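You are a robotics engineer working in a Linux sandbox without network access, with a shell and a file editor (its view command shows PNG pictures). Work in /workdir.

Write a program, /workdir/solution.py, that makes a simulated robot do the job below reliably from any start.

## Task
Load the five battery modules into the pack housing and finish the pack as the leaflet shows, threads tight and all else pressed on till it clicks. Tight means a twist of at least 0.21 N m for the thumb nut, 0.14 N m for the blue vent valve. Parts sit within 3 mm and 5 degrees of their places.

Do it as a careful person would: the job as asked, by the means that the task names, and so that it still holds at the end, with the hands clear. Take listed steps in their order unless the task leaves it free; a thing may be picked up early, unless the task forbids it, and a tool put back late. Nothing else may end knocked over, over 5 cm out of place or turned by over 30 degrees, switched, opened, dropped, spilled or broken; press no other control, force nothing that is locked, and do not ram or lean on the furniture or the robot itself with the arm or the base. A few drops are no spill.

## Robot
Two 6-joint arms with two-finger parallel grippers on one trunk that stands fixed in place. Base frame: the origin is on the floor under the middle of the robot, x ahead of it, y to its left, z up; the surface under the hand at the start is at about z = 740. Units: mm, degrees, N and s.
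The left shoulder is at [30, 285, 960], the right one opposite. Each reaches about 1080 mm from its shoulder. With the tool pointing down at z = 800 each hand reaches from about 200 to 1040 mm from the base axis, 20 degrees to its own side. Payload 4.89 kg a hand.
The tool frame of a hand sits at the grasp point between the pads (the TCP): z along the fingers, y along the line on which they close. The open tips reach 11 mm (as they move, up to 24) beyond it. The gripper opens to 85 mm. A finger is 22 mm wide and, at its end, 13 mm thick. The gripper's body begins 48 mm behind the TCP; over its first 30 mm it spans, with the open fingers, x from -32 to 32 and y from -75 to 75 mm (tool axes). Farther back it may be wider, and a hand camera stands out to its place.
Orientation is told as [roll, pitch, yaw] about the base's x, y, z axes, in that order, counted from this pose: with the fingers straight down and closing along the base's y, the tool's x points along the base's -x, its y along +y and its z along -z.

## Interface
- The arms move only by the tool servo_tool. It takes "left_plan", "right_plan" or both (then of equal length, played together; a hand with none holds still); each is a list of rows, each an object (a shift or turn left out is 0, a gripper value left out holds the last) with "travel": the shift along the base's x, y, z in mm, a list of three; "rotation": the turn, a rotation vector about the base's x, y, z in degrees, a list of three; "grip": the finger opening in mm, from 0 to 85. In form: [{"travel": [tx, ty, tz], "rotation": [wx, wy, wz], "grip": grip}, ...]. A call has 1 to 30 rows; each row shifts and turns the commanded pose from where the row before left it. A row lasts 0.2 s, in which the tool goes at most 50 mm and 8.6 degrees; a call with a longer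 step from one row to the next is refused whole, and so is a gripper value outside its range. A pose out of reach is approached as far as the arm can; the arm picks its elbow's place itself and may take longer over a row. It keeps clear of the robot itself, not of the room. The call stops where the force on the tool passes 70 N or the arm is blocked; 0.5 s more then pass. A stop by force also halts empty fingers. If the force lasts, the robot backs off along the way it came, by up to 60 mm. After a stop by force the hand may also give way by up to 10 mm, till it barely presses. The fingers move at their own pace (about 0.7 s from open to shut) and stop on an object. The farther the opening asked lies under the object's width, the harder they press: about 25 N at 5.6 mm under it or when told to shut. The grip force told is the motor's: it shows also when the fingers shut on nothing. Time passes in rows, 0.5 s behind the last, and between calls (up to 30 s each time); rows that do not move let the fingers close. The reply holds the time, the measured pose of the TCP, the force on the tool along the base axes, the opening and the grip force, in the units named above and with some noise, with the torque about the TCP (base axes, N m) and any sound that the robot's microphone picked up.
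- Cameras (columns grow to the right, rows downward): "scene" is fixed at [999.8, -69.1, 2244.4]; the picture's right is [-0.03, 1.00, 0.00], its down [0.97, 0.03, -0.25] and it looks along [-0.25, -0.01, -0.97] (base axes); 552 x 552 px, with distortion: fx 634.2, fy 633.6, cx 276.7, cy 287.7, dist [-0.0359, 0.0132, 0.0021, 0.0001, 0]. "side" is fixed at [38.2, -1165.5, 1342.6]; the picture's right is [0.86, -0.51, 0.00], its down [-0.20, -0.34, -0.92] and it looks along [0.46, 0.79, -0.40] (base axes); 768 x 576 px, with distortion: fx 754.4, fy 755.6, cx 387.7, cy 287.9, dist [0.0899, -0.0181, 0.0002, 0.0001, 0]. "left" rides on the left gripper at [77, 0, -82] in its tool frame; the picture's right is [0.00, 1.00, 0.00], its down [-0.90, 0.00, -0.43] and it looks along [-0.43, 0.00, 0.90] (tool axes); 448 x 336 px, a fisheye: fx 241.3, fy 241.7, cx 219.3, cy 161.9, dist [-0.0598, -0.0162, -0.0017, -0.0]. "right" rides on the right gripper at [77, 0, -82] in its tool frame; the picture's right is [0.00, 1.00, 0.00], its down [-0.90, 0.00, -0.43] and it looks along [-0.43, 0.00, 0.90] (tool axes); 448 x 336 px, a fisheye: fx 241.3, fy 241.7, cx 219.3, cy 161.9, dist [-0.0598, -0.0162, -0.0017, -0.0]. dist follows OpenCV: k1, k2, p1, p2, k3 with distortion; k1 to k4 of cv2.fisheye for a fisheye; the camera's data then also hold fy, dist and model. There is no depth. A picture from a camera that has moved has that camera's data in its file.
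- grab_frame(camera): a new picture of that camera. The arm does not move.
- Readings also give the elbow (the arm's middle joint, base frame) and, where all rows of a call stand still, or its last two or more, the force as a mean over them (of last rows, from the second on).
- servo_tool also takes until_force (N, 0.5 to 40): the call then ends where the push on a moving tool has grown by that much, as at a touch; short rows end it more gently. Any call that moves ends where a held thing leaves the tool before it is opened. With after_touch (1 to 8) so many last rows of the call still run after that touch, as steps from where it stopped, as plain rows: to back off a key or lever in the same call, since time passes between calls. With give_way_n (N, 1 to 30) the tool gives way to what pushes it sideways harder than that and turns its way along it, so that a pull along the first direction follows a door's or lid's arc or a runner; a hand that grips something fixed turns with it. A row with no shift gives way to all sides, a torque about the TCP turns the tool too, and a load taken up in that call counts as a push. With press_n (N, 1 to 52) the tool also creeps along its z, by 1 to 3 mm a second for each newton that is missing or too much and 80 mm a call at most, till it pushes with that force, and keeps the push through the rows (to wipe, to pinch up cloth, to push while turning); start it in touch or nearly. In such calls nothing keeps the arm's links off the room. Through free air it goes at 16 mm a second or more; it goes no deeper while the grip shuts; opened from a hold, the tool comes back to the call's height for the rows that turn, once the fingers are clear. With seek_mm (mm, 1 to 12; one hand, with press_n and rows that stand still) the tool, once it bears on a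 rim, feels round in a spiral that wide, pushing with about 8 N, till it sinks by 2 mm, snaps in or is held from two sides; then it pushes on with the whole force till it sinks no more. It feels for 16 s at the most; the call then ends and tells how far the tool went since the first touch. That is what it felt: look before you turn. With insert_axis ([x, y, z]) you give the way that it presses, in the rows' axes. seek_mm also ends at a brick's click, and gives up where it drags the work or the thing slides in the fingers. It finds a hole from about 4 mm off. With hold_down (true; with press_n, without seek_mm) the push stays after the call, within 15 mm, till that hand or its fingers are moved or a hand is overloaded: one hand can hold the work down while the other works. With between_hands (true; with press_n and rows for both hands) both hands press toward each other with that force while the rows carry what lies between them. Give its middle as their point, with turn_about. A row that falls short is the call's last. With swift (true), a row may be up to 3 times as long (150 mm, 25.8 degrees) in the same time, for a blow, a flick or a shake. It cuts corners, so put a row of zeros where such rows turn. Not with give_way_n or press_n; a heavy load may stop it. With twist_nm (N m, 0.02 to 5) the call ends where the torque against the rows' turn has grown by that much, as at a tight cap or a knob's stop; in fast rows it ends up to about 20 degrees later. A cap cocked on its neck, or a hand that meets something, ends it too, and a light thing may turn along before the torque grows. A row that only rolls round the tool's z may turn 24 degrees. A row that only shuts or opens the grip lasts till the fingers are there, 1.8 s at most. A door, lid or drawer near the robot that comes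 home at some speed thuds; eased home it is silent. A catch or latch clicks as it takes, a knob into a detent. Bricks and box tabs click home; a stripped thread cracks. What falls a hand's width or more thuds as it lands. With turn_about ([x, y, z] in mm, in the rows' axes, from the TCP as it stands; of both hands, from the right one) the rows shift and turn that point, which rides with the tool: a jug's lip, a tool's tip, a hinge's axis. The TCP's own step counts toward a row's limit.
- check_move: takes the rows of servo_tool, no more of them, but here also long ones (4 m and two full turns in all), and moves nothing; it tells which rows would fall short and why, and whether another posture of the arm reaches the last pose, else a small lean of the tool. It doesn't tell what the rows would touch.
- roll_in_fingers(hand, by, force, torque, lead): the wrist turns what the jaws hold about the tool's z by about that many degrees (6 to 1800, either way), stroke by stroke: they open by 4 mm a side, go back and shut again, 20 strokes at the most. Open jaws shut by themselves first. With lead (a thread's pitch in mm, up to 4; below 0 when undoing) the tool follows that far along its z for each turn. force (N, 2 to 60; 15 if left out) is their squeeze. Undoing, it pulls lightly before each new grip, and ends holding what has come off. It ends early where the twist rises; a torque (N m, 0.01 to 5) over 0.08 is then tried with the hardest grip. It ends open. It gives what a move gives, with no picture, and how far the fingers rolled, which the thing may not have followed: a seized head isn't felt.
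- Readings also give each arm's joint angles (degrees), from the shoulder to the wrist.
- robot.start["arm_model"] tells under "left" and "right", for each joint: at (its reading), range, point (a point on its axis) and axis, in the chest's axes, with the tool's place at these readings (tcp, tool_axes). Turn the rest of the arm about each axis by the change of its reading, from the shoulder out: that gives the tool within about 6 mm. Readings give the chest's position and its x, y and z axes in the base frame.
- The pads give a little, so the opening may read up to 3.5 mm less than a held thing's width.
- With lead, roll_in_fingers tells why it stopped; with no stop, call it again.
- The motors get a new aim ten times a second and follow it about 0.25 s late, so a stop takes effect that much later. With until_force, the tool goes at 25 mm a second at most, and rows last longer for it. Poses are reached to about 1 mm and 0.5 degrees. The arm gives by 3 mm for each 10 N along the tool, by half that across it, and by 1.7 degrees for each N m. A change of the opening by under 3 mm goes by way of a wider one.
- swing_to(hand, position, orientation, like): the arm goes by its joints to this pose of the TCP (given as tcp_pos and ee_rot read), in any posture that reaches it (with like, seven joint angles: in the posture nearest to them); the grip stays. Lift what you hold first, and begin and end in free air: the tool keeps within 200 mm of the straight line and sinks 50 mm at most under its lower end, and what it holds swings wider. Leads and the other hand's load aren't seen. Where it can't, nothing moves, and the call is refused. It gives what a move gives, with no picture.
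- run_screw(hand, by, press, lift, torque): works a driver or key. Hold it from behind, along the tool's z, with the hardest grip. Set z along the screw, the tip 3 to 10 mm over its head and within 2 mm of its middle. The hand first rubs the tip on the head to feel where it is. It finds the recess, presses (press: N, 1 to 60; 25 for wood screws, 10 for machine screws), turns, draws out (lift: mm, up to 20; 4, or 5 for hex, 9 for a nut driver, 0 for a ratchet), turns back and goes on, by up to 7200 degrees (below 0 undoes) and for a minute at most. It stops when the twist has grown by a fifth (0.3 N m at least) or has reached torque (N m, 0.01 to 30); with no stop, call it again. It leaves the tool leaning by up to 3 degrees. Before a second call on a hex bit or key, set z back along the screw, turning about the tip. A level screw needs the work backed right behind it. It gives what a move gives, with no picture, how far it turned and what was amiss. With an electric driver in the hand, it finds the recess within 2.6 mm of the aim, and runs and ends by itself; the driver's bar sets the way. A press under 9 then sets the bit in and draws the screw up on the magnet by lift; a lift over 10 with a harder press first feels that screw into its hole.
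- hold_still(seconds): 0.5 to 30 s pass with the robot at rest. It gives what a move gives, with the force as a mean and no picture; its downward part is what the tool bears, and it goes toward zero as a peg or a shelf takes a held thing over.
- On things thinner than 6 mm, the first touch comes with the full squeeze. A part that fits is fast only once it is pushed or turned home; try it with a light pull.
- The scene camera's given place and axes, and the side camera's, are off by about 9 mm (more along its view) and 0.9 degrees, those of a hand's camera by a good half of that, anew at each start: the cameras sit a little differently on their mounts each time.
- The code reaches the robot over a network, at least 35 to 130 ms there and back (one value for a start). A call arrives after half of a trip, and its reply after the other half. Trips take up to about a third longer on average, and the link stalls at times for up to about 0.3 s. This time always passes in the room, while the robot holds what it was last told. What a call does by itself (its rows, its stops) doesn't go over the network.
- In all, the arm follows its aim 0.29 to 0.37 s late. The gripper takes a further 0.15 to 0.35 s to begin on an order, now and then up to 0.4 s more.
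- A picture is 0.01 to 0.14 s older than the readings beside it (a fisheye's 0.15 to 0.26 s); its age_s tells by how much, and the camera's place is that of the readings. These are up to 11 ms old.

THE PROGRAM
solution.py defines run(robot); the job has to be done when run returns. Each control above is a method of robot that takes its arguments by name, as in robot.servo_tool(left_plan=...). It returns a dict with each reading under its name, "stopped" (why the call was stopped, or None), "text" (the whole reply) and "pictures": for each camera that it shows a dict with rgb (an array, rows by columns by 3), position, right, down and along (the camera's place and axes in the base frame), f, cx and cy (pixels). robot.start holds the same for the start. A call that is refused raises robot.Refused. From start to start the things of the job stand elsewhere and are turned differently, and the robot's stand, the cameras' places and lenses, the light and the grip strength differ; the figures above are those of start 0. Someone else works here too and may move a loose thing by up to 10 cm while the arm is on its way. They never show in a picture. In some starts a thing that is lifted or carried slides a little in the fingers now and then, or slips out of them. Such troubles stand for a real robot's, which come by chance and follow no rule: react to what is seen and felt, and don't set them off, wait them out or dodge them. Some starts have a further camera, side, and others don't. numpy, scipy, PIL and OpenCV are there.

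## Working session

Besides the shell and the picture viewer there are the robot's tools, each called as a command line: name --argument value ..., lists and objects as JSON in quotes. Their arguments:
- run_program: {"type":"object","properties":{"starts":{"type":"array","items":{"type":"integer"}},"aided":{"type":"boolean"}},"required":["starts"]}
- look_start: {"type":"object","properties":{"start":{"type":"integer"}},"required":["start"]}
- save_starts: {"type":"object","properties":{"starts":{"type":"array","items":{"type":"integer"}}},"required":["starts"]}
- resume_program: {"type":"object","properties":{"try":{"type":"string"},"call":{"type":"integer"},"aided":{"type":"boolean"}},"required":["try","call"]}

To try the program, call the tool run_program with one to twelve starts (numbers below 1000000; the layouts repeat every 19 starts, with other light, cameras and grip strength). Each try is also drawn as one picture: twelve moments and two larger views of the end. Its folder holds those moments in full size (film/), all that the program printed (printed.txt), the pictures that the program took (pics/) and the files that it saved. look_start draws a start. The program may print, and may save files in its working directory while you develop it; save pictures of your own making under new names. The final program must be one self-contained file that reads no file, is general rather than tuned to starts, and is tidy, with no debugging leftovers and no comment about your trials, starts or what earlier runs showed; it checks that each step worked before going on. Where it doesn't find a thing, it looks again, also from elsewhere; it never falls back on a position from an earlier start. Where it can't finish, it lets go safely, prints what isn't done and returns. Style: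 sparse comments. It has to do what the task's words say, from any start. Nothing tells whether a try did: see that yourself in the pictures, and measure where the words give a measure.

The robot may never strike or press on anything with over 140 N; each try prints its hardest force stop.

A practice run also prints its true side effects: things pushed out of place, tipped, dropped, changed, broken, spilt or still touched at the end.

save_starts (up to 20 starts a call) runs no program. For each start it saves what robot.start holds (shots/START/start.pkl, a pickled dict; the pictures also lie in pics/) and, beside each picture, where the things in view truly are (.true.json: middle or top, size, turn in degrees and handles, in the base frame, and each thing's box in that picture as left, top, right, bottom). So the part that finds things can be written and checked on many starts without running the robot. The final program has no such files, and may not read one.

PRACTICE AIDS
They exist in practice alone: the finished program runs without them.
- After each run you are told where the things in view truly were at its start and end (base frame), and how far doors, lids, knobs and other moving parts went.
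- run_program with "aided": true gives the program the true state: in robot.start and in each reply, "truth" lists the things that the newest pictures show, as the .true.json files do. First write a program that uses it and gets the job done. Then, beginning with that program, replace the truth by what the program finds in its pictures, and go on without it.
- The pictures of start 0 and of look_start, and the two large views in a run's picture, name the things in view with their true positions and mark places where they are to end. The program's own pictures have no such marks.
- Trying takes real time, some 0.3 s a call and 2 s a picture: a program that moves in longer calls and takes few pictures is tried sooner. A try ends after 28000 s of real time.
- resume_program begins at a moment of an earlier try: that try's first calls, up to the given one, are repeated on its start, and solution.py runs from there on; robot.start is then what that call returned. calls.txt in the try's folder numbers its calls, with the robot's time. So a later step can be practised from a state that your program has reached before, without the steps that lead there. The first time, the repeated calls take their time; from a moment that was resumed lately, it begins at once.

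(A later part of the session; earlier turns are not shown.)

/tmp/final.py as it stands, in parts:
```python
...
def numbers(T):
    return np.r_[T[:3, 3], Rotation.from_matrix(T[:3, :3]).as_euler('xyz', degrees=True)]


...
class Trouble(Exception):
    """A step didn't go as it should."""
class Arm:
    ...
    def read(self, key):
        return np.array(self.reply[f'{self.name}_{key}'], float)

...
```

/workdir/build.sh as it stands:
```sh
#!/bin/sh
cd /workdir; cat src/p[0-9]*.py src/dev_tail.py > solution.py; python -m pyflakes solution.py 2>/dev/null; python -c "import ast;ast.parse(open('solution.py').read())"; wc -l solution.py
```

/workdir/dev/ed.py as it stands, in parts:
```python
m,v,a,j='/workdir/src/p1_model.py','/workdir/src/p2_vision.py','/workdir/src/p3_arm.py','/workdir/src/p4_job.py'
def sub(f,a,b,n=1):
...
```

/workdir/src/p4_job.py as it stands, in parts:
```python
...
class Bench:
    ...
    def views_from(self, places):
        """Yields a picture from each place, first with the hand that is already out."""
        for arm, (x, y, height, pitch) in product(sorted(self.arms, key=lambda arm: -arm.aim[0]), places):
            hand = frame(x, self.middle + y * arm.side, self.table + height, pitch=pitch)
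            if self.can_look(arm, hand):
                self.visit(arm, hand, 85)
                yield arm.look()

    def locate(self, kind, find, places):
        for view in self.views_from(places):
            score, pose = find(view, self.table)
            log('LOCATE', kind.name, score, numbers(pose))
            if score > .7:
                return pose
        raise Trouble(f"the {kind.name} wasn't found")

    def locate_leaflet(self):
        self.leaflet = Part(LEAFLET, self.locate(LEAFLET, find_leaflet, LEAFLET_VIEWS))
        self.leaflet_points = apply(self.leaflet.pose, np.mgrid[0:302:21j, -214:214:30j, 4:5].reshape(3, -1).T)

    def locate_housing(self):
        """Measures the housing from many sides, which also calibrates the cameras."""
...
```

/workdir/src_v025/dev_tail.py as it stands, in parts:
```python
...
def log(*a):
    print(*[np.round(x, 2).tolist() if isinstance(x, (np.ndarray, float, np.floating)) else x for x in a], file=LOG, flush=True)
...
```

```bash
cd /workdir; sed -n 318,422p runs/030_start49/log.txt | cut -c1-210
```

```text
INSPECT module 0.77 [519.48, 408.94] 6 (0, np.float64(0.87), [519.4, 409.8, 740.3, 0.0, 0.0, 82.9])
   #285 504.4 l 10 518.5 409.4 864.5 R -0.1 0.1 83.0 F 0.3 -0.3 -0.6 M 0.01 0.01 -0.04 g 84.7 0.1 
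   #286 506.0 l 1 518.6 409.4 864.6 R -0.1 0.1 83.0 F -0.4 0.0 -0.3 M -0.01 -0.01 -0.02 g 60.9 0.0 
   #287 510.2 l 17 519.4 409.5 784.6 R -0.1 0.1 83.0 F -0.2 0.4 0.1 M 0.01 0.01 -0.03 g 60.9 0.1 
   #288 511.6 l 1 519.5 409.6 784.7 R -0.1 0.1 83.0 F 0.7 -0.4 0.5 M 0.2 -0.03 -0.06 g 51.9 40.4 
   #289 512.8 l 2 519.4 409.6 784.7 R -0.1 -0.1 83.0 F -1.1 0.9 2.8 M -0.42 0.07 -0.12 g 51.9 40.9 
   #290 514.0 l 2 519.5 409.5 784.7 R -0.1 -0.1 83.0 F -0.1 -0.1 0.8 M 0.37 -0.09 0.0 g 51.9 40.8 
   #291 view 64 left
GRIP module 0 True [0.08, 0.0, -44.44, 0.0, 0.1, 0.0] seen [0.55, 0.34, -1.45, -0.05, 0.69, -0.04] 0.89 1.82
   #292 515.8 l 4 519.1 409.7 884.9 R -0.1 0.1 83.0 F -0.1 0.0 -5.0 M 0.01 -0.01 0.01 g 51.9 41.4 
   #293 518.8 l 10 485.1 92.0 884.6 R 0.1 -0.2 -0.1 F 0.0 0.1 -4.6 M -0.02 -0.01 -0.01 g 51.9 40.2 
   #294 519.8 l 1 485.2 92.3 884.7 R 0.2 -0.2 0.0 F -0.7 0.7 -4.8 M 0.03 0.02 0.02 g 51.9 41.0 
   #295 521.0 l 2 485.2 92.3 884.7 R 0.2 -0.2 0.0 F -0.6 -0.1 -5.0 M -0.02 0.03 0.0 g 51.9 40.4 
   #296 view 65 left
LOAD module [0.25, -0.04, -0.01, -0.03, -0.11, 0.02] 0.68 0.89 0.36
   #297 523.0 l 5 485.6 93.1 834.6 R 0.1 -0.2 0.0 F 0.4 -0.4 -4.9 M 0.0 0.0 -0.03 g 51.9 40.8 
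   #298 524.4 l 3 484.9 91.9 831.6 R 0.1 -0.2 0.0 F -0.3 0.2 -4.8 M -0.01 -0.01 0.0 g 51.9 40.9 
   #299 525.8 l 3 485.2 91.7 828.5 R 0.2 -0.2 0.0 F 0.1 -0.1 -4.9 M -0.02 0.02 0.04 g 51.9 41.1 
   #300 527.2 l 3 485.0 91.7 826.1 R 0.2 -0.2 0.0 F 0.2 0.4 -6.0 M 0.02 0.0 0.03 g 51.9 40.6 
   #301 529.9 l 10 485.3 91.9 817.3 R 0.2 -0.2 0.0 F -0.2 0.8 -5.3 M 0.01 -0.01 0.0 g 51.9 40.7 
PROBE module [0.0, 0.0] [0.42, -0.16, -5.4, 0.2, -0.1, 0.04] [-0.3, 0.78, -0.15, 0.01, -0.01, -0.01]
   #302 531.5 l 8 485.0 91.4 813.8 R 0.1 -0.4 0.0 F -0.2 -0.2 -4.2 M -0.07 -0.1 -0.02 g 51.9 41.0 stopped in row 5 (left hand): the force on the tool changed by as much as was asked; the commanded pose now li
LOWER module 7.1
   #303 532.8 l 6 484.6 91.7 813.8 R 0.0 -0.3 0.0 F 0.5 0.2 -2.4 M -0.04 -0.02 0.04 g 51.9 40.4 stopped in row 3 (left hand): the force on the tool changed by as much as was asked; the commanded pose now li
LOWER module 7.1
   #304 534.0 l 6 484.4 91.7 813.8 R 0.0 -0.4 0.0 F 2.1 -1.2 -7.0 M -0.14 -0.54 -0.07 g 51.9 41.1 stopped in row 3 (left hand): the force on the tool changed by as much as was asked; the commanded pose now li
LOWER module 7.1
   #305 535.0 l 1 484.7 91.8 825.3 R -0.1 0.1 0.0 F 0.5 0.5 -4.1 M 0.0 -0.03 0.01 g 51.9 40.6 
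   #306 536.2 l 2 484.8 91.8 824.9 R -0.1 0.1 0.0 F 0.0 -0.3 -5.6 M 0.01 -0.01 0.0 g 51.9 40.8 
   #307 539.0 l 10 484.7 91.7 817.9 R 0.0 -0.1 0.0 F 3.1 -0.1 -3.3 M 0.05 -0.1 -0.02 g 51.9 40.5 
PROBE module [0.0, -0.0] [-0.18, -0.36, -4.8, 0.0, 0.0, 0.04] [3.0, -0.12, 1.85, 0.05, -0.1, -0.03]
   #308 540.5 l 8 484.4 91.5 813.8 R 0.0 -0.3 0.0 F -0.1 0.0 -4.5 M 0.01 -0.05 0.03 g 51.9 40.6 stopped in row 4 (left hand): the force on the tool changed by as much as was asked; the commanded pose now li
LOWER module 7.1
   #309 541.8 l 6 484.5 91.6 813.7 R 0.0 -0.3 0.0 F 0.5 0.1 -3.6 M -0.01 -0.02 -0.01 g 51.9 40.6 stopped in row 3 (left hand): the force on the tool changed by as much as was asked; the commanded pose now li
LOWER module 7.0
   #310 543.1 l 6 484.5 91.5 813.7 R 0.0 -0.4 0.0 F -0.6 0.3 -3.4 M 0.02 -0.12 0.07 g 51.9 40.9 stopped in row 3 (left hand): the force on the tool changed by as much as was asked; the commanded pose now li
LOWER module 7.0
   #311 544.0 l 1 484.5 91.6 825.6 R 0.0 -0.1 0.0 F 0.1 -0.8 -4.8 M -0.02 -0.03 0.0 g 51.9 40.8 
   #312 545.2 l 2 484.6 91.7 825.5 R -0.1 0.1 0.0 F -0.1 0.0 -5.0 M -0.02 -0.06 0.03 g 51.9 40.6 
   #313 548.0 l 10 484.6 91.5 817.1 R 0.0 0.1 0.0 F 0.5 0.2 -4.2 M 0.03 -0.07 -0.03 g 51.9 41.3 
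PROBE module [0.7, -0.03] [-0.28, -0.56, -5.6, 0.0, 0.2, 0.04] [0.4, 0.18, 0.95, 0.03, -0.07, -0.04]
   #314 549.7 l 8 484.8 91.6 813.8 R 0.0 -0.3 0.0 F -0.2 0.5 -3.7 M -0.01 -0.03 -0.01 g 51.9 40.7 stopped in row 5 (left hand): the force on the tool changed by as much as was asked; the commanded pose now li
LOWER module 7.1
   #315 551.0 l 6 485.0 91.6 813.7 R 0.0 -0.4 0.1 F -0.3 -0.5 -3.1 M -0.02 -0.14 -0.03 g 51.9 40.4 stopped in row 3 (left hand): the force on the tool changed by as much as was asked; the commanded pose now li
LOWER module 7.0
   #316 552.3 l 6 485.1 91.6 813.8 R 0.0 -0.4 0.1 F -1.5 0.1 -2.1 M -0.05 -0.08 0.0 g 51.9 40.9 stopped in row 3 (left hand): the force on the tool changed by as much as was asked; the commanded pose now li
LOWER module 7.1
   #317 553.3 l 1 484.7 91.8 826.4 R 0.0 -0.3 0.1 F 0.6 -0.4 -5.4 M -0.01 0.03 0.0 g 51.9 40.9 
   #318 554.5 l 2 485.3 92.2 826.1 R 0.0 -0.2 0.0 F -0.9 -0.6 -4.6 M -0.03 0.05 -0.01 g 51.9 40.5 
   #319 557.3 l 10 485.6 91.4 816.8 R 0.0 -0.3 0.1 F -0.6 0.0 -4.9 M -0.03 0.01 0.02 g 51.9 40.7 
PROBE module [1.2, -0.0] [0.72, -0.66, -5.9, 0.0, -0.2, 0.14] [-0.7, -0.02, 0.25, -0.03, 0.01, 0.01]
   #320 558.8 l 8 485.3 91.5 813.6 R 0.0 -0.4 0.0 F -0.1 -0.6 -3.9 M -0.02 -0.03 -0.03 g 51.9 40.8 stopped in row 4 (left hand): the force on the tool changed by as much as was asked; the commanded pose now li
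LOWER module 6.9
   #321 559.9 l 6 485.3 91.4 813.7 R 0.0 -0.4 0.0 F 0.2 -0.1 -3.2 M -0.07 -0.11 0.0 g 51.9 40.6 stopped in row 3 (left hand): the force on the tool changed by as much as was asked; the commanded pose now li
LOWER module 7.0
   #322 561.2 l 6 485.2 91.5 813.6 R 0.0 -0.4 0.0 F 1.0 -0.1 -3.5 M 0.0 -0.01 0.02 g 51.9 40.7 stopped in row 3 (left hand): the force on the tool changed by as much as was asked; the commanded pose now li
LOWER module 6.9
   #323 562.2 l 1 485.0 91.9 825.8 R 0.0 -0.3 0.1 F 0.8 -0.3 -4.7 M 0.02 -0.01 0.0 g 51.9 40.6 
   #324 563.4 l 2 483.8 91.2 826.1 R 0.1 -0.8 0.0 F 7.1 1.9 -4.7 M 0.06 -0.38 -0.03 g 51.9 39.7 
   #325 566.2 l 10 484.3 91.4 818.2 R 0.0 -0.4 0.0 F 5.8 1.1 -3.0 M 0.05 -0.17 -0.04 g 51.9 40.3 
PROBE module [-2.2, 0.0] [-0.58, -0.66, -4.5, 0.0, -0.3, 0.04] [5.7, 1.08, 2.15, 0.05, -0.17, -0.05]
   #326 567.2 l 1 483.9 91.3 825.0 R 0.0 -0.7 0.0 F 4.6 0.0 -8.0 M 0.05 -0.36 0.04 g 51.9 40.5 
   #327 568.4 l 2 483.9 91.2 825.0 R 0.0 -0.7 0.0 F 5.2 0.3 -6.8 M 0.06 -0.33 -0.01 g 51.9 40.5 
   #328 571.2 l 10 484.2 91.5 818.1 R -0.1 -0.4 0.0 F 5.3 0.5 -3.6 M 0.02 -0.14 -0.02 g 51.9 40.8 
PROBE module [-1.51, 0.13] [-0.68, -0.56, -4.6, -0.1, -0.3, 0.04] [5.2, 0.48, 1.55, 0.02, -0.14, -0.03]
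   #329 572.2 l 1 483.8 92.0 825.1 R -0.1 -0.8 0.0 F 5.8 -0.4 -6.4 M -0.03 -0.41 0.0 g 51.9 40.9 
   #330 573.4 l 2 484.1 91.9 825.1 R 0.0 -0.4 0.0 F 4.0 0.2 -5.7 M 0.05 -0.22 0.04 g 51.9 40.6 
   #331 576.2 l 10 484.3 91.4 817.6 R -0.1 -0.2 0.0 F 4.6 -0.2 -3.7 M -0.01 -0.11 0.02 g 51.9 40.8 
PROBE module [-0.82, 0.19] [-0.58, -0.66, -5.1, -0.1, -0.1, 0.04] [4.5, -0.22, 1.45, -0.01, -0.11, 0.01]
   #332 577.7 l 8 484.0 92.0 814.0 R -0.1 -0.5 0.0 F 3.2 0.6 -5.9 M 0.02 -0.18 0.01 g 51.9 40.6 stopped in row 4 (left hand): the force on the tool changed by as much as was asked; the commanded pose now li
LOWER module 7.3
   #333 579.0 l 6 484.0 92.1 814.0 R -0.1 -0.5 0.0 F 3.6 0.2 -5.7 M 0.0 -0.1 -0.01 g 51.9 41.1 stopped in row 3 (left hand): the force on the tool changed by as much as was asked; the commanded pose now li
LOWER module 7.3
   #334 580.2 l 6 484.2 92.1 813.7 R -0.1 -0.3 0.0 F 1.6 -0.7 -4.9 M -0.01 -0.13 0.0 g 51.9 40.4 stopped in row 3 (left hand): the force on the tool changed by as much as was asked; the commanded pose now li
LOWER module 7.0
   #335 581.2 l 1 484.0 92.6 824.4 R -0.2 -0.7 0.0 F 3.1 -2.0 -5.6 M -0.06 -0.24 -0.02 g 51.9 41.1 
   #336 582.4 l 2 484.3 92.6 824.7 R -0.1 -0.4 0.0 F 0.3 -1.3 -5.9 M -0.02 -0.13 -0.02 g 51.9 40.6 
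   #337 585.2 l 10 484.3 91.7 817.1 R -0.1 -0.3 0.0 F 0.1 0.1 -4.9 M 0.01 -0.02 -0.02 g 51.9 40.9 
PROBE module [-0.12, 0.16] [-0.58, -0.36, -5.6, -0.1, -0.2, 0.04] [0.0, 0.08, 0.25, 0.01, -0.02, -0.03]
   #338 586.8 l 8 484.7 92.2 813.6 R -0.1 -0.3 0.0 F 0.3 0.0 -2.8 M -0.07 -0.22 -0.01 g 51.9 40.8 stopped in row 5 (left hand): the force on the tool changed by as much as was asked; the commanded pose now li
LOWER module 6.9
   #339 588.0 l 6 484.4 92.1 813.6 R -0.1 -0.3 0.0 F -0.9 -0.1 -1.0 M 0.05 -0.15 0.04 g 51.9 40.7 stopped in row 3 (left hand): the force on the tool changed by as much as was asked; the commanded pose now li
LOWER module 6.9
   #340 589.3 l 6 484.4 92.1 813.6 R -0.1 -0.4 0.0 F -1.7 0.6 -3.0 M 0.03 -0.14 0.01 g 51.9 40.5 stopped in row 3 (left hand): the force on the tool changed by as much as was asked; the commanded pose now li
LOWER module 6.9
   #341 590.3 l 1 484.4 92.4 825.2 R -0.2 -0.4 0.0 F 1.7 0.3 -5.5 M -0.02 -0.08 -0.01 g 51.9 41.2 
   #342 591.5 l 2 486.3 91.8 824.8 R -0.2 0.5 0.0 F -4.3 0.2 -3.9 M 0.0 0.14 0.02 g 51.9 40.7 
   #343 594.3 l 10 485.8 91.6 817.7 R 0.0 0.3 0.0 F -5.7 2.7 -2.7 M 0.07 0.07 -0.02 g 51.9 40.6 
PROBE module [3.2, -0.0] [0.92, -0.46, -5.0, 0.0, 0.4, 0.04] [-5.8, 2.68, 2.45, 0.07, 0.07, -0.03]
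   #344 595.3 l 1 486.2 91.8 824.7 R -0.2 0.5 0.0 F -2.3 -0.7 -5.1 M 0.0 0.17 0.02 g 51.9 40.7 
   #345 596.5 l 2 486.2 91.8 824.7 R -0.2 0.5 0.0 F -2.2 -1.9 -5.0 M -0.05 0.18 0.01 g 51.9 40.6 
   #346 599.3 l 10 485.7 91.9 817.2 R -0.2 0.3 0.0 F -4.5 0.7 -3.5 M 0.0 0.06 0.01 g 51.9 41.0 
PROBE module [2.56, 0.29] [0.82, -0.16, -5.5, -0.2, 0.4, 0.04] [-4.6, 0.68, 1.65, 0.0, 0.06, 0.0]
   #347 600.7 l 8 485.8 91.7 814.3 R -0.2 0.1 0.0 F 1.2 0.0 -4.8 M 0.03 0.01 -0.02 g 51.9 40.8 stopped in row 4 (left hand): the force on the tool changed by as much as was asked; the commanded pose now li
LOWER module 7.6
   #348 602.0 l 7 485.8 91.7 814.2 R -0.2 0.1 0.0 F 0.1 0.3 -4.4 M 0.0 -0.01 0.01 g 51.9 40.7 stopped in row 3 (left hand): the force on the tool changed by as much as was asked; the commanded pose now li
LOWER module 7.5
   #349 603.3 l 7 485.9 91.8 814.3 R -0.2 0.3 0.0 F -3.4 -0.9 -3.8 M -0.03 0.06 0.02 g 51.9 40.8 stopped in row 3 (left hand): the force on the tool changed by as much as was asked; the commanded pose now li
LOWER module 7.6
   #350 604.3 l 1 486.1 92.2 823.4 R -0.2 0.5 0.0 F -3.6 0.4 -4.9 M -0.01 0.16 0.04 g 51.9 40.7 
   #351 605.5 l 2 485.9 92.3 823.8 R -0.2 0.2 0.0 F 0.2 0.3 -5.0 M 0.0 0.07 -0.02 g 51.9 41.1 
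TROUBLE the module doesn't go into its seat
   #352 606.7 l 2 485.9 92.3 823.8 R -0.2 0.2 0.0 F -1.4 -0.5 -5.9 M 0.03 0.05 0.01 g 51.9 40.8 
   #353 608.3 l 3 486.6 93.5 885.3 R -0.2 0.1 0.0 F 0.3 -0.2 -5.2 M 0.01 -0.01 -0.01 g 51.9 41.2 
   #354 610.3 l 6 489.5 318.7 885.1 R -0.2 -0.3 -30.1 F -0.3 0.0 -4.8 M 0.01 0.04 -0.01 g 51.9 40.8 
```

```bash
cd /workdir; grep -h "^CAL" runs/030_*/log.txt runs/025_*/log.txt | cut -c1-200; grep -h "^GRIP" runs/030_*/log.txt runs/025_*/log.txt | awk '{print $(NF-1), $2, $3}' | sort -n | head -20
```

```text
CAL [634.96, -79.94, 740.68, 0.0, 0.0, -0.04] [0.97, 0.98, 0.9, 0.93, 0.95, 1.0, 0.97, 0.98, 0.91, 0.96, 0.9, 0.94, 0.97]
CAL [535.01, -29.69, 740.25, 0.0, 0.0, 0.02] [0.92, 0.98, 0.88, 0.92, 0.94, 1.0, 0.95, 0.95, 0.99, 0.93, 0.95, 0.89, 0.94, 0.97]
CAL [485.01, -30.03, 740.23, 0.0, 0.0, 0.01] [0.98, 0.95, 0.91, 0.94, 0.91, 1.0, 0.97, 0.97, 0.98, 0.91, 0.94, 0.92, 0.97, 0.98]
CAL [485.0, 20.06, 740.26, 0.0, 0.0, -0.04] [0.95, 0.99, 0.89, 0.96, 0.9, 0.98, 0.97, 0.94, 0.99, 0.9, 0.93, 0.93, 1.0, 0.98]
CAL [635.02, 69.89, 740.63, 0.0, 0.0, 0.02] [0.96, 0.99, 0.9, 0.96, 0.91, 0.97, 0.98, 0.95, 0.99, 0.9, 0.93, 0.94, 0.99, 0.96]
CAL [635.0, -30.14, 740.09, 0.0, 0.0, 0.03] [0.95, 0.99, 0.9, 0.96, 0.91, 0.96, 0.96, 0.93, 0.99, 0.9, 0.93, 0.93, 1.0, 0.92]
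CAL [535.03, -29.96, 739.96, 0.0, 0.0, 0.06] [0.9, 0.97, 0.89, 0.94, 0.92, 0.99, 0.95, 0.95, 0.98, 0.89, 0.94, 0.92, 0.94, 0.98]
CAL [634.95, -29.98, 740.6, 0.0, 0.0, -0.02] [0.94, 0.97, 0.88, 0.94, 0.94, 0.99, 0.98, 0.96, 0.96, 0.89, 0.95, 0.91, 0.98, 0.97]
CAL [585.03, 119.97, 740.4, 0.0, 0.0, 0.05] [0.96, 0.98, 0.89, 0.95, 0.9, 0.97, 0.97, 0.95, 0.98, 0.88, 0.91, 0.91, 1.0, 0.97]
CAL [584.96, 70.24, 740.15, 0.0, 0.0, 0.03] [0.96, 0.98, 0.89, 0.94, 0.89, 0.95, 0.97, 0.95, 0.9, 0.9, 0.9, 0.95, 0.97, 0.96]
CAL [585.03, 69.99, 740.24, 0.0, 0.0, 0.01] [0.96, 0.99, 0.89, 0.96, 0.91, 0.95, 0.98, 0.92, 0.98, 0.88, 0.92, 0.93, 1.0, 0.97]
0 module 0
0 thumb nut
0 thumb nut
0.21 link 0
0.42 clamp bar
0.43 clamp bar
0.47 clamp bar
0.47 clamp bar
0.47 thumb nut
0.48 clamp bar
0.48 red pole
0.49 clamp bar
0.49 clamp bar
0.5 clamp bar
0.5 clamp bar
0.5 clamp bar
0.5 clamp bar
0.5 clamp bar
0.51 clamp bar
0.52 clamp bar
```

```bash
cd /workdir; grep -h -E "^TROUBLE" runs/030_*/log.txt runs/025_*/log.txt | sed 's/row [0-9]*//' | cut -c1-100 | sort | uniq -c | sort -rn; grep -n -E "TROUBLE|DROP|INSPECT|LOCATE" runs/030_start51/log.txt | cut -c1-200; cat runs/030_start51/printed.txt
```

```text
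     10 TROUBLE the module slid in the fingers
      8 TROUBLE no red pole cover was found
      4 TROUBLE stopped in  (left hand): the held thing left the tool; the commanded pose is now the measure
      3 TROUBLE stopped in  (right hand): the held thing left the tool; the commanded pose is now the measur
      2 TROUBLE the thumb nut wasn't where it had been seen
      2 TROUBLE the link slid in the fingers
      2 TROUBLE the fingers met something over the module
      2 TROUBLE the controller slid in the fingers
      1 TROUBLE the thumb nut doesn't get tight
      1 TROUBLE the service plug sticks on its way in
      1 TROUBLE the module wasn't where it had been seen
      1 TROUBLE the module doesn't go into its seat
      1 TROUBLE the arm fell short
5:LOCATE leaflet 0.71 [988.37, -71.5, 740.0, 0.0, -60.0, -1.41]
9:LOCATE housing 0.91 [639.12, -32.95, 740.0, 0.0, 0.0, 0.0]
57:LOCATE leaflet 0.84 [984.86, -70.35, 740.09, 0.0, -60.0, -1.01]
669:TROUBLE the link slid in the fingers
695:INSPECT link 0.6 [650.0, 260.0] 6 (0, np.float64(0.92), [649.2, 261.8, 740.1, 0.0, 0.0, 119.8])
744:TROUBLE stopped in row 8 (left hand): the held thing left the tool; the commanded pose is now the measured one
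746:DROP red pole cover [925.51, 184.41, 839.97, -0.1, 0.2, 43.87]
825:TROUBLE no red pole cover was found
882:TROUBLE no red pole cover was found
939:TROUBLE no red pole cover was found
996:TROUBLE no red pole cover was found
1053:TROUBLE no red pole cover was found
1110:TROUBLE no red pole cover was found
1167:TROUBLE no red pole cover was found
1224:TROUBLE no red pole cover was found
Trying again: the link slid in the fingers.
Trying again: stopped in row 8 (left hand): the held thing left the tool; the commanded pose is now the measured one.
Trying again: no red pole cover was found.
Trying again: no red pole cover was found.
Trying again: no red pole cover was found.
Trying again: no red pole cover was found.
Trying again: no red pole cover was found.
Trying again: no red pole cover was found.
Trying again: no red pole cover was found.
Trying again: no red pole cover was found.
Giving up: the red pole cover failed too often.
Not done: fit 1 x red pole cover, fit 1 x black pole cover, fit 2 x coolant cap, fit 1 x vent valve, fit 1 x controller, fit 1 x service plug, tighten each vent valve.
real 2372 cpu 150
```

```bash
cd /workdir; cp -r src src_v030; python - <<'E'
p='src/p4_job.py'; s=open(p).read()
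old=s[s.index("    def locate(self, kind, find, places):"):s.index("    def locate_leaflet(self):")]
new='''    def locate(self, kind, find, places):
        """The pose from the first view that leaves no doubt, else from the best one."""
        score, pose = 0, None
        for view in self.views_from(places):
            score, pose = max((score, pose), find(view, self.table), key=first)
            log('LOCATE', kind.name, score, numbers(pose))
            if score > .7:
                break
        if score < .35:
            raise Trouble(f"the {kind.name} wasn't found")
        return pose

'''
s=s.replace(old,new); open(p,'w').write(s)
E
sed -i "s/log('LOCATE', kind.name, score, numbers(pose))/log('LOCATE', kind.name, score, pose is not None and numbers(pose))/" src/p4_job.py; ./build.sh; grep -h -B3 -A1 "^DROP" runs/030_*/log.txt runs/025_*/log.txt | cut -c1-130
```

```text
1613 solution.py
   #113 182.9 l 11 563.5 -269.2 885.0 R 0.0 -0.1 -85.0 F -0.3 -0.3 -0.2 M -0.01 0.01 0.01 g 40.2 0.1 stopped in row 1 (left hand):
TROUBLE stopped in row 1 (left hand): the held thing left the tool; the commanded pose is now the measured one
   #114 184.1 l 2 563.6 -269.3 884.9 R 0.0 -0.1 -85.0 F 0.3 0.4 -0.2 M -0.02 0.01 -0.02 g 40.2 0.1 
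DROP module [563.59, -269.19, 840.83, 0.0, 0.2, -85.0]
   #115 185.6 l 1 563.6 -269.3 884.9 R 0.0 -0.1 -85.0 F -0.5 -0.1 0.4 M -0.05 -0.01 0.0 g 85.3 0.1 
--
   #618 1099.2 l 7 719.4 210.0 870.7 R 0.0 0.0 -119.8 F 0.8 -0.2 -1.4 M 0.04 0.05 0.03 g 18.8 0.0 heard: thud | stopped in row 7 (
TROUBLE stopped in row 7 (left hand): the held thing left the tool; the commanded pose is now the measured one
   #619 1100.4 l 2 721.3 207.4 872.0 R 0.3 0.1 -119.9 F 0.4 0.5 0.8 M 0.01 -0.01 -0.01 g 18.8 0.0 
DROP thumb nut [721.39, 207.24, 840.93, 0.3, 0.0, -119.9]
   #620 1102.0 l 1 723.5 204.9 873.4 R 0.6 0.1 -119.9 F -0.3 -0.5 -0.1 M 0.01 0.05 0.0 g 85.2 0.1 
--
   #658 1080.2 l 15 922.5 181.2 871.3 R 0.0 -14.9 44.1 F 0.4 -0.3 -0.6 M -0.01 0.03 -0.01 g 11.8 0.0 heard: thud | stopped in row 
TROUBLE stopped in row 8 (left hand): the held thing left the tool; the commanded pose is now the measured one
   #659 1081.4 l 2 922.1 181.2 872.2 R -0.1 -15.0 43.9 F 0.5 -0.2 0.5 M 0.0 0.0 0.02 g 11.8 0.0 
DROP red pole cover [925.51, 184.41, 839.97, -0.1, 0.2, 43.87]
   #660 1082.9 l 1 922.1 181.2 873.2 R -0.5 -15.2 44.0 F 0.1 -0.2 0.3 M 0.02 -0.02 0.0 g 84.9 0.0 
--
   #797 1347.1 l 9 871.1 361.1 871.0 R -0.2 0.1 -0.3 F 0.1 -0.2 -0.6 M -0.06 0.01 -0.01 g 11.8 0.0 stopped in row 3 (left hand): t
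TROUBLE stopped in row 3 (left hand): the held thing left the tool; the commanded pose is now the measured one
   #798 1348.2 l 2 873.1 360.7 872.8 R -0.2 -0.1 -0.4 F 0.3 -0.4 0.3 M 0.01 -0.01 -0.02 g 11.8 0.1 
DROP red pole cover [874.87, 360.57, 839.4, -0.2, 0.0, -0.4]
   #799 1349.8 l 1 875.2 360.2 874.4 R -0.2 -0.1 -0.4 F -0.5 -0.4 -0.5 M 0.01 0.03 0.04 g 84.4 0.1 
--
   #729 1196.0 r 8 742.5 -84.3 868.6 R -0.2 -0.1 -0.1 F 1.2 -2.1 -1.1 M 0.14 0.07 -0.01 g 16.0 0.1 heard: thud | stopped in row 7 
TROUBLE stopped in row 7 (right hand): the held thing left the tool; the commanded pose is now the measured one
   #730 1197.2 r 2 743.7 -85.2 870.9 R -0.3 -0.3 -0.1 F -0.3 0.1 0.3 M -0.02 0.01 -0.04 g 16.0 0.0 
DROP vent valve [744.29, -85.36, 840.15, -0.3, -0.1, -0.1]
   #731 1198.8 r 1 745.2 -86.5 873.1 R -0.3 -0.2 -0.1 F -0.1 0.4 -1.2 M -0.02 -0.01 0.01 g 85.2 0.1 
--
   #591 1012.2 r 9 753.9 -204.5 872.8 R -0.1 0.3 19.2 F 0.0 0.0 -0.1 M 0.07 0.02 -0.02 g 9.5 0.0 stopped in row 2 (right hand): th
TROUBLE stopped in row 2 (right hand): the held thing left the tool; the commanded pose is now the measured one
   #592 1013.3 r 2 754.0 -204.6 873.3 R -0.1 0.2 19.0 F 0.2 -0.4 0.2 M -0.03 -0.02 0.01 g 9.5 0.3 
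DROP link [753.27, -204.91, 840.45, -0.1, 0.2, 19.0]
   #593 1015.0 r 1 754.0 -204.5 874.7 R -0.1 0.2 18.5 F 0.1 0.4 1.0 M -0.02 -0.01 0.04 g 85.2 0.1 
--
   #876 1468.3 r 13 703.2 -30.7 888.8 R -0.2 -0.2 -78.3 F -0.7 0.8 0.2 M -0.04 -0.01 0.03 g 2.5 0.0 heard: thud | stopped in row 1
TROUBLE stopped in row 13 (right hand): the held thing left the tool; the commanded pose is now the measured one
   #877 1469.5 r 2 703.5 -33.5 889.0 R -0.2 -0.3 -78.1 F -0.2 0.9 -0.6 M 0.03 -0.01 0.0 g 2.5 0.0 
DROP service plug [703.39, -33.81, 839.65, 0.2, 0.3, 101.9]
   #878 1471.2 r 1 704.1 -36.4 889.1 R -0.2 -0.3 -78.0 F 0.1 0.6 -0.3 M 0.0 -0.02 0.04 g 85.2 0.1 
```

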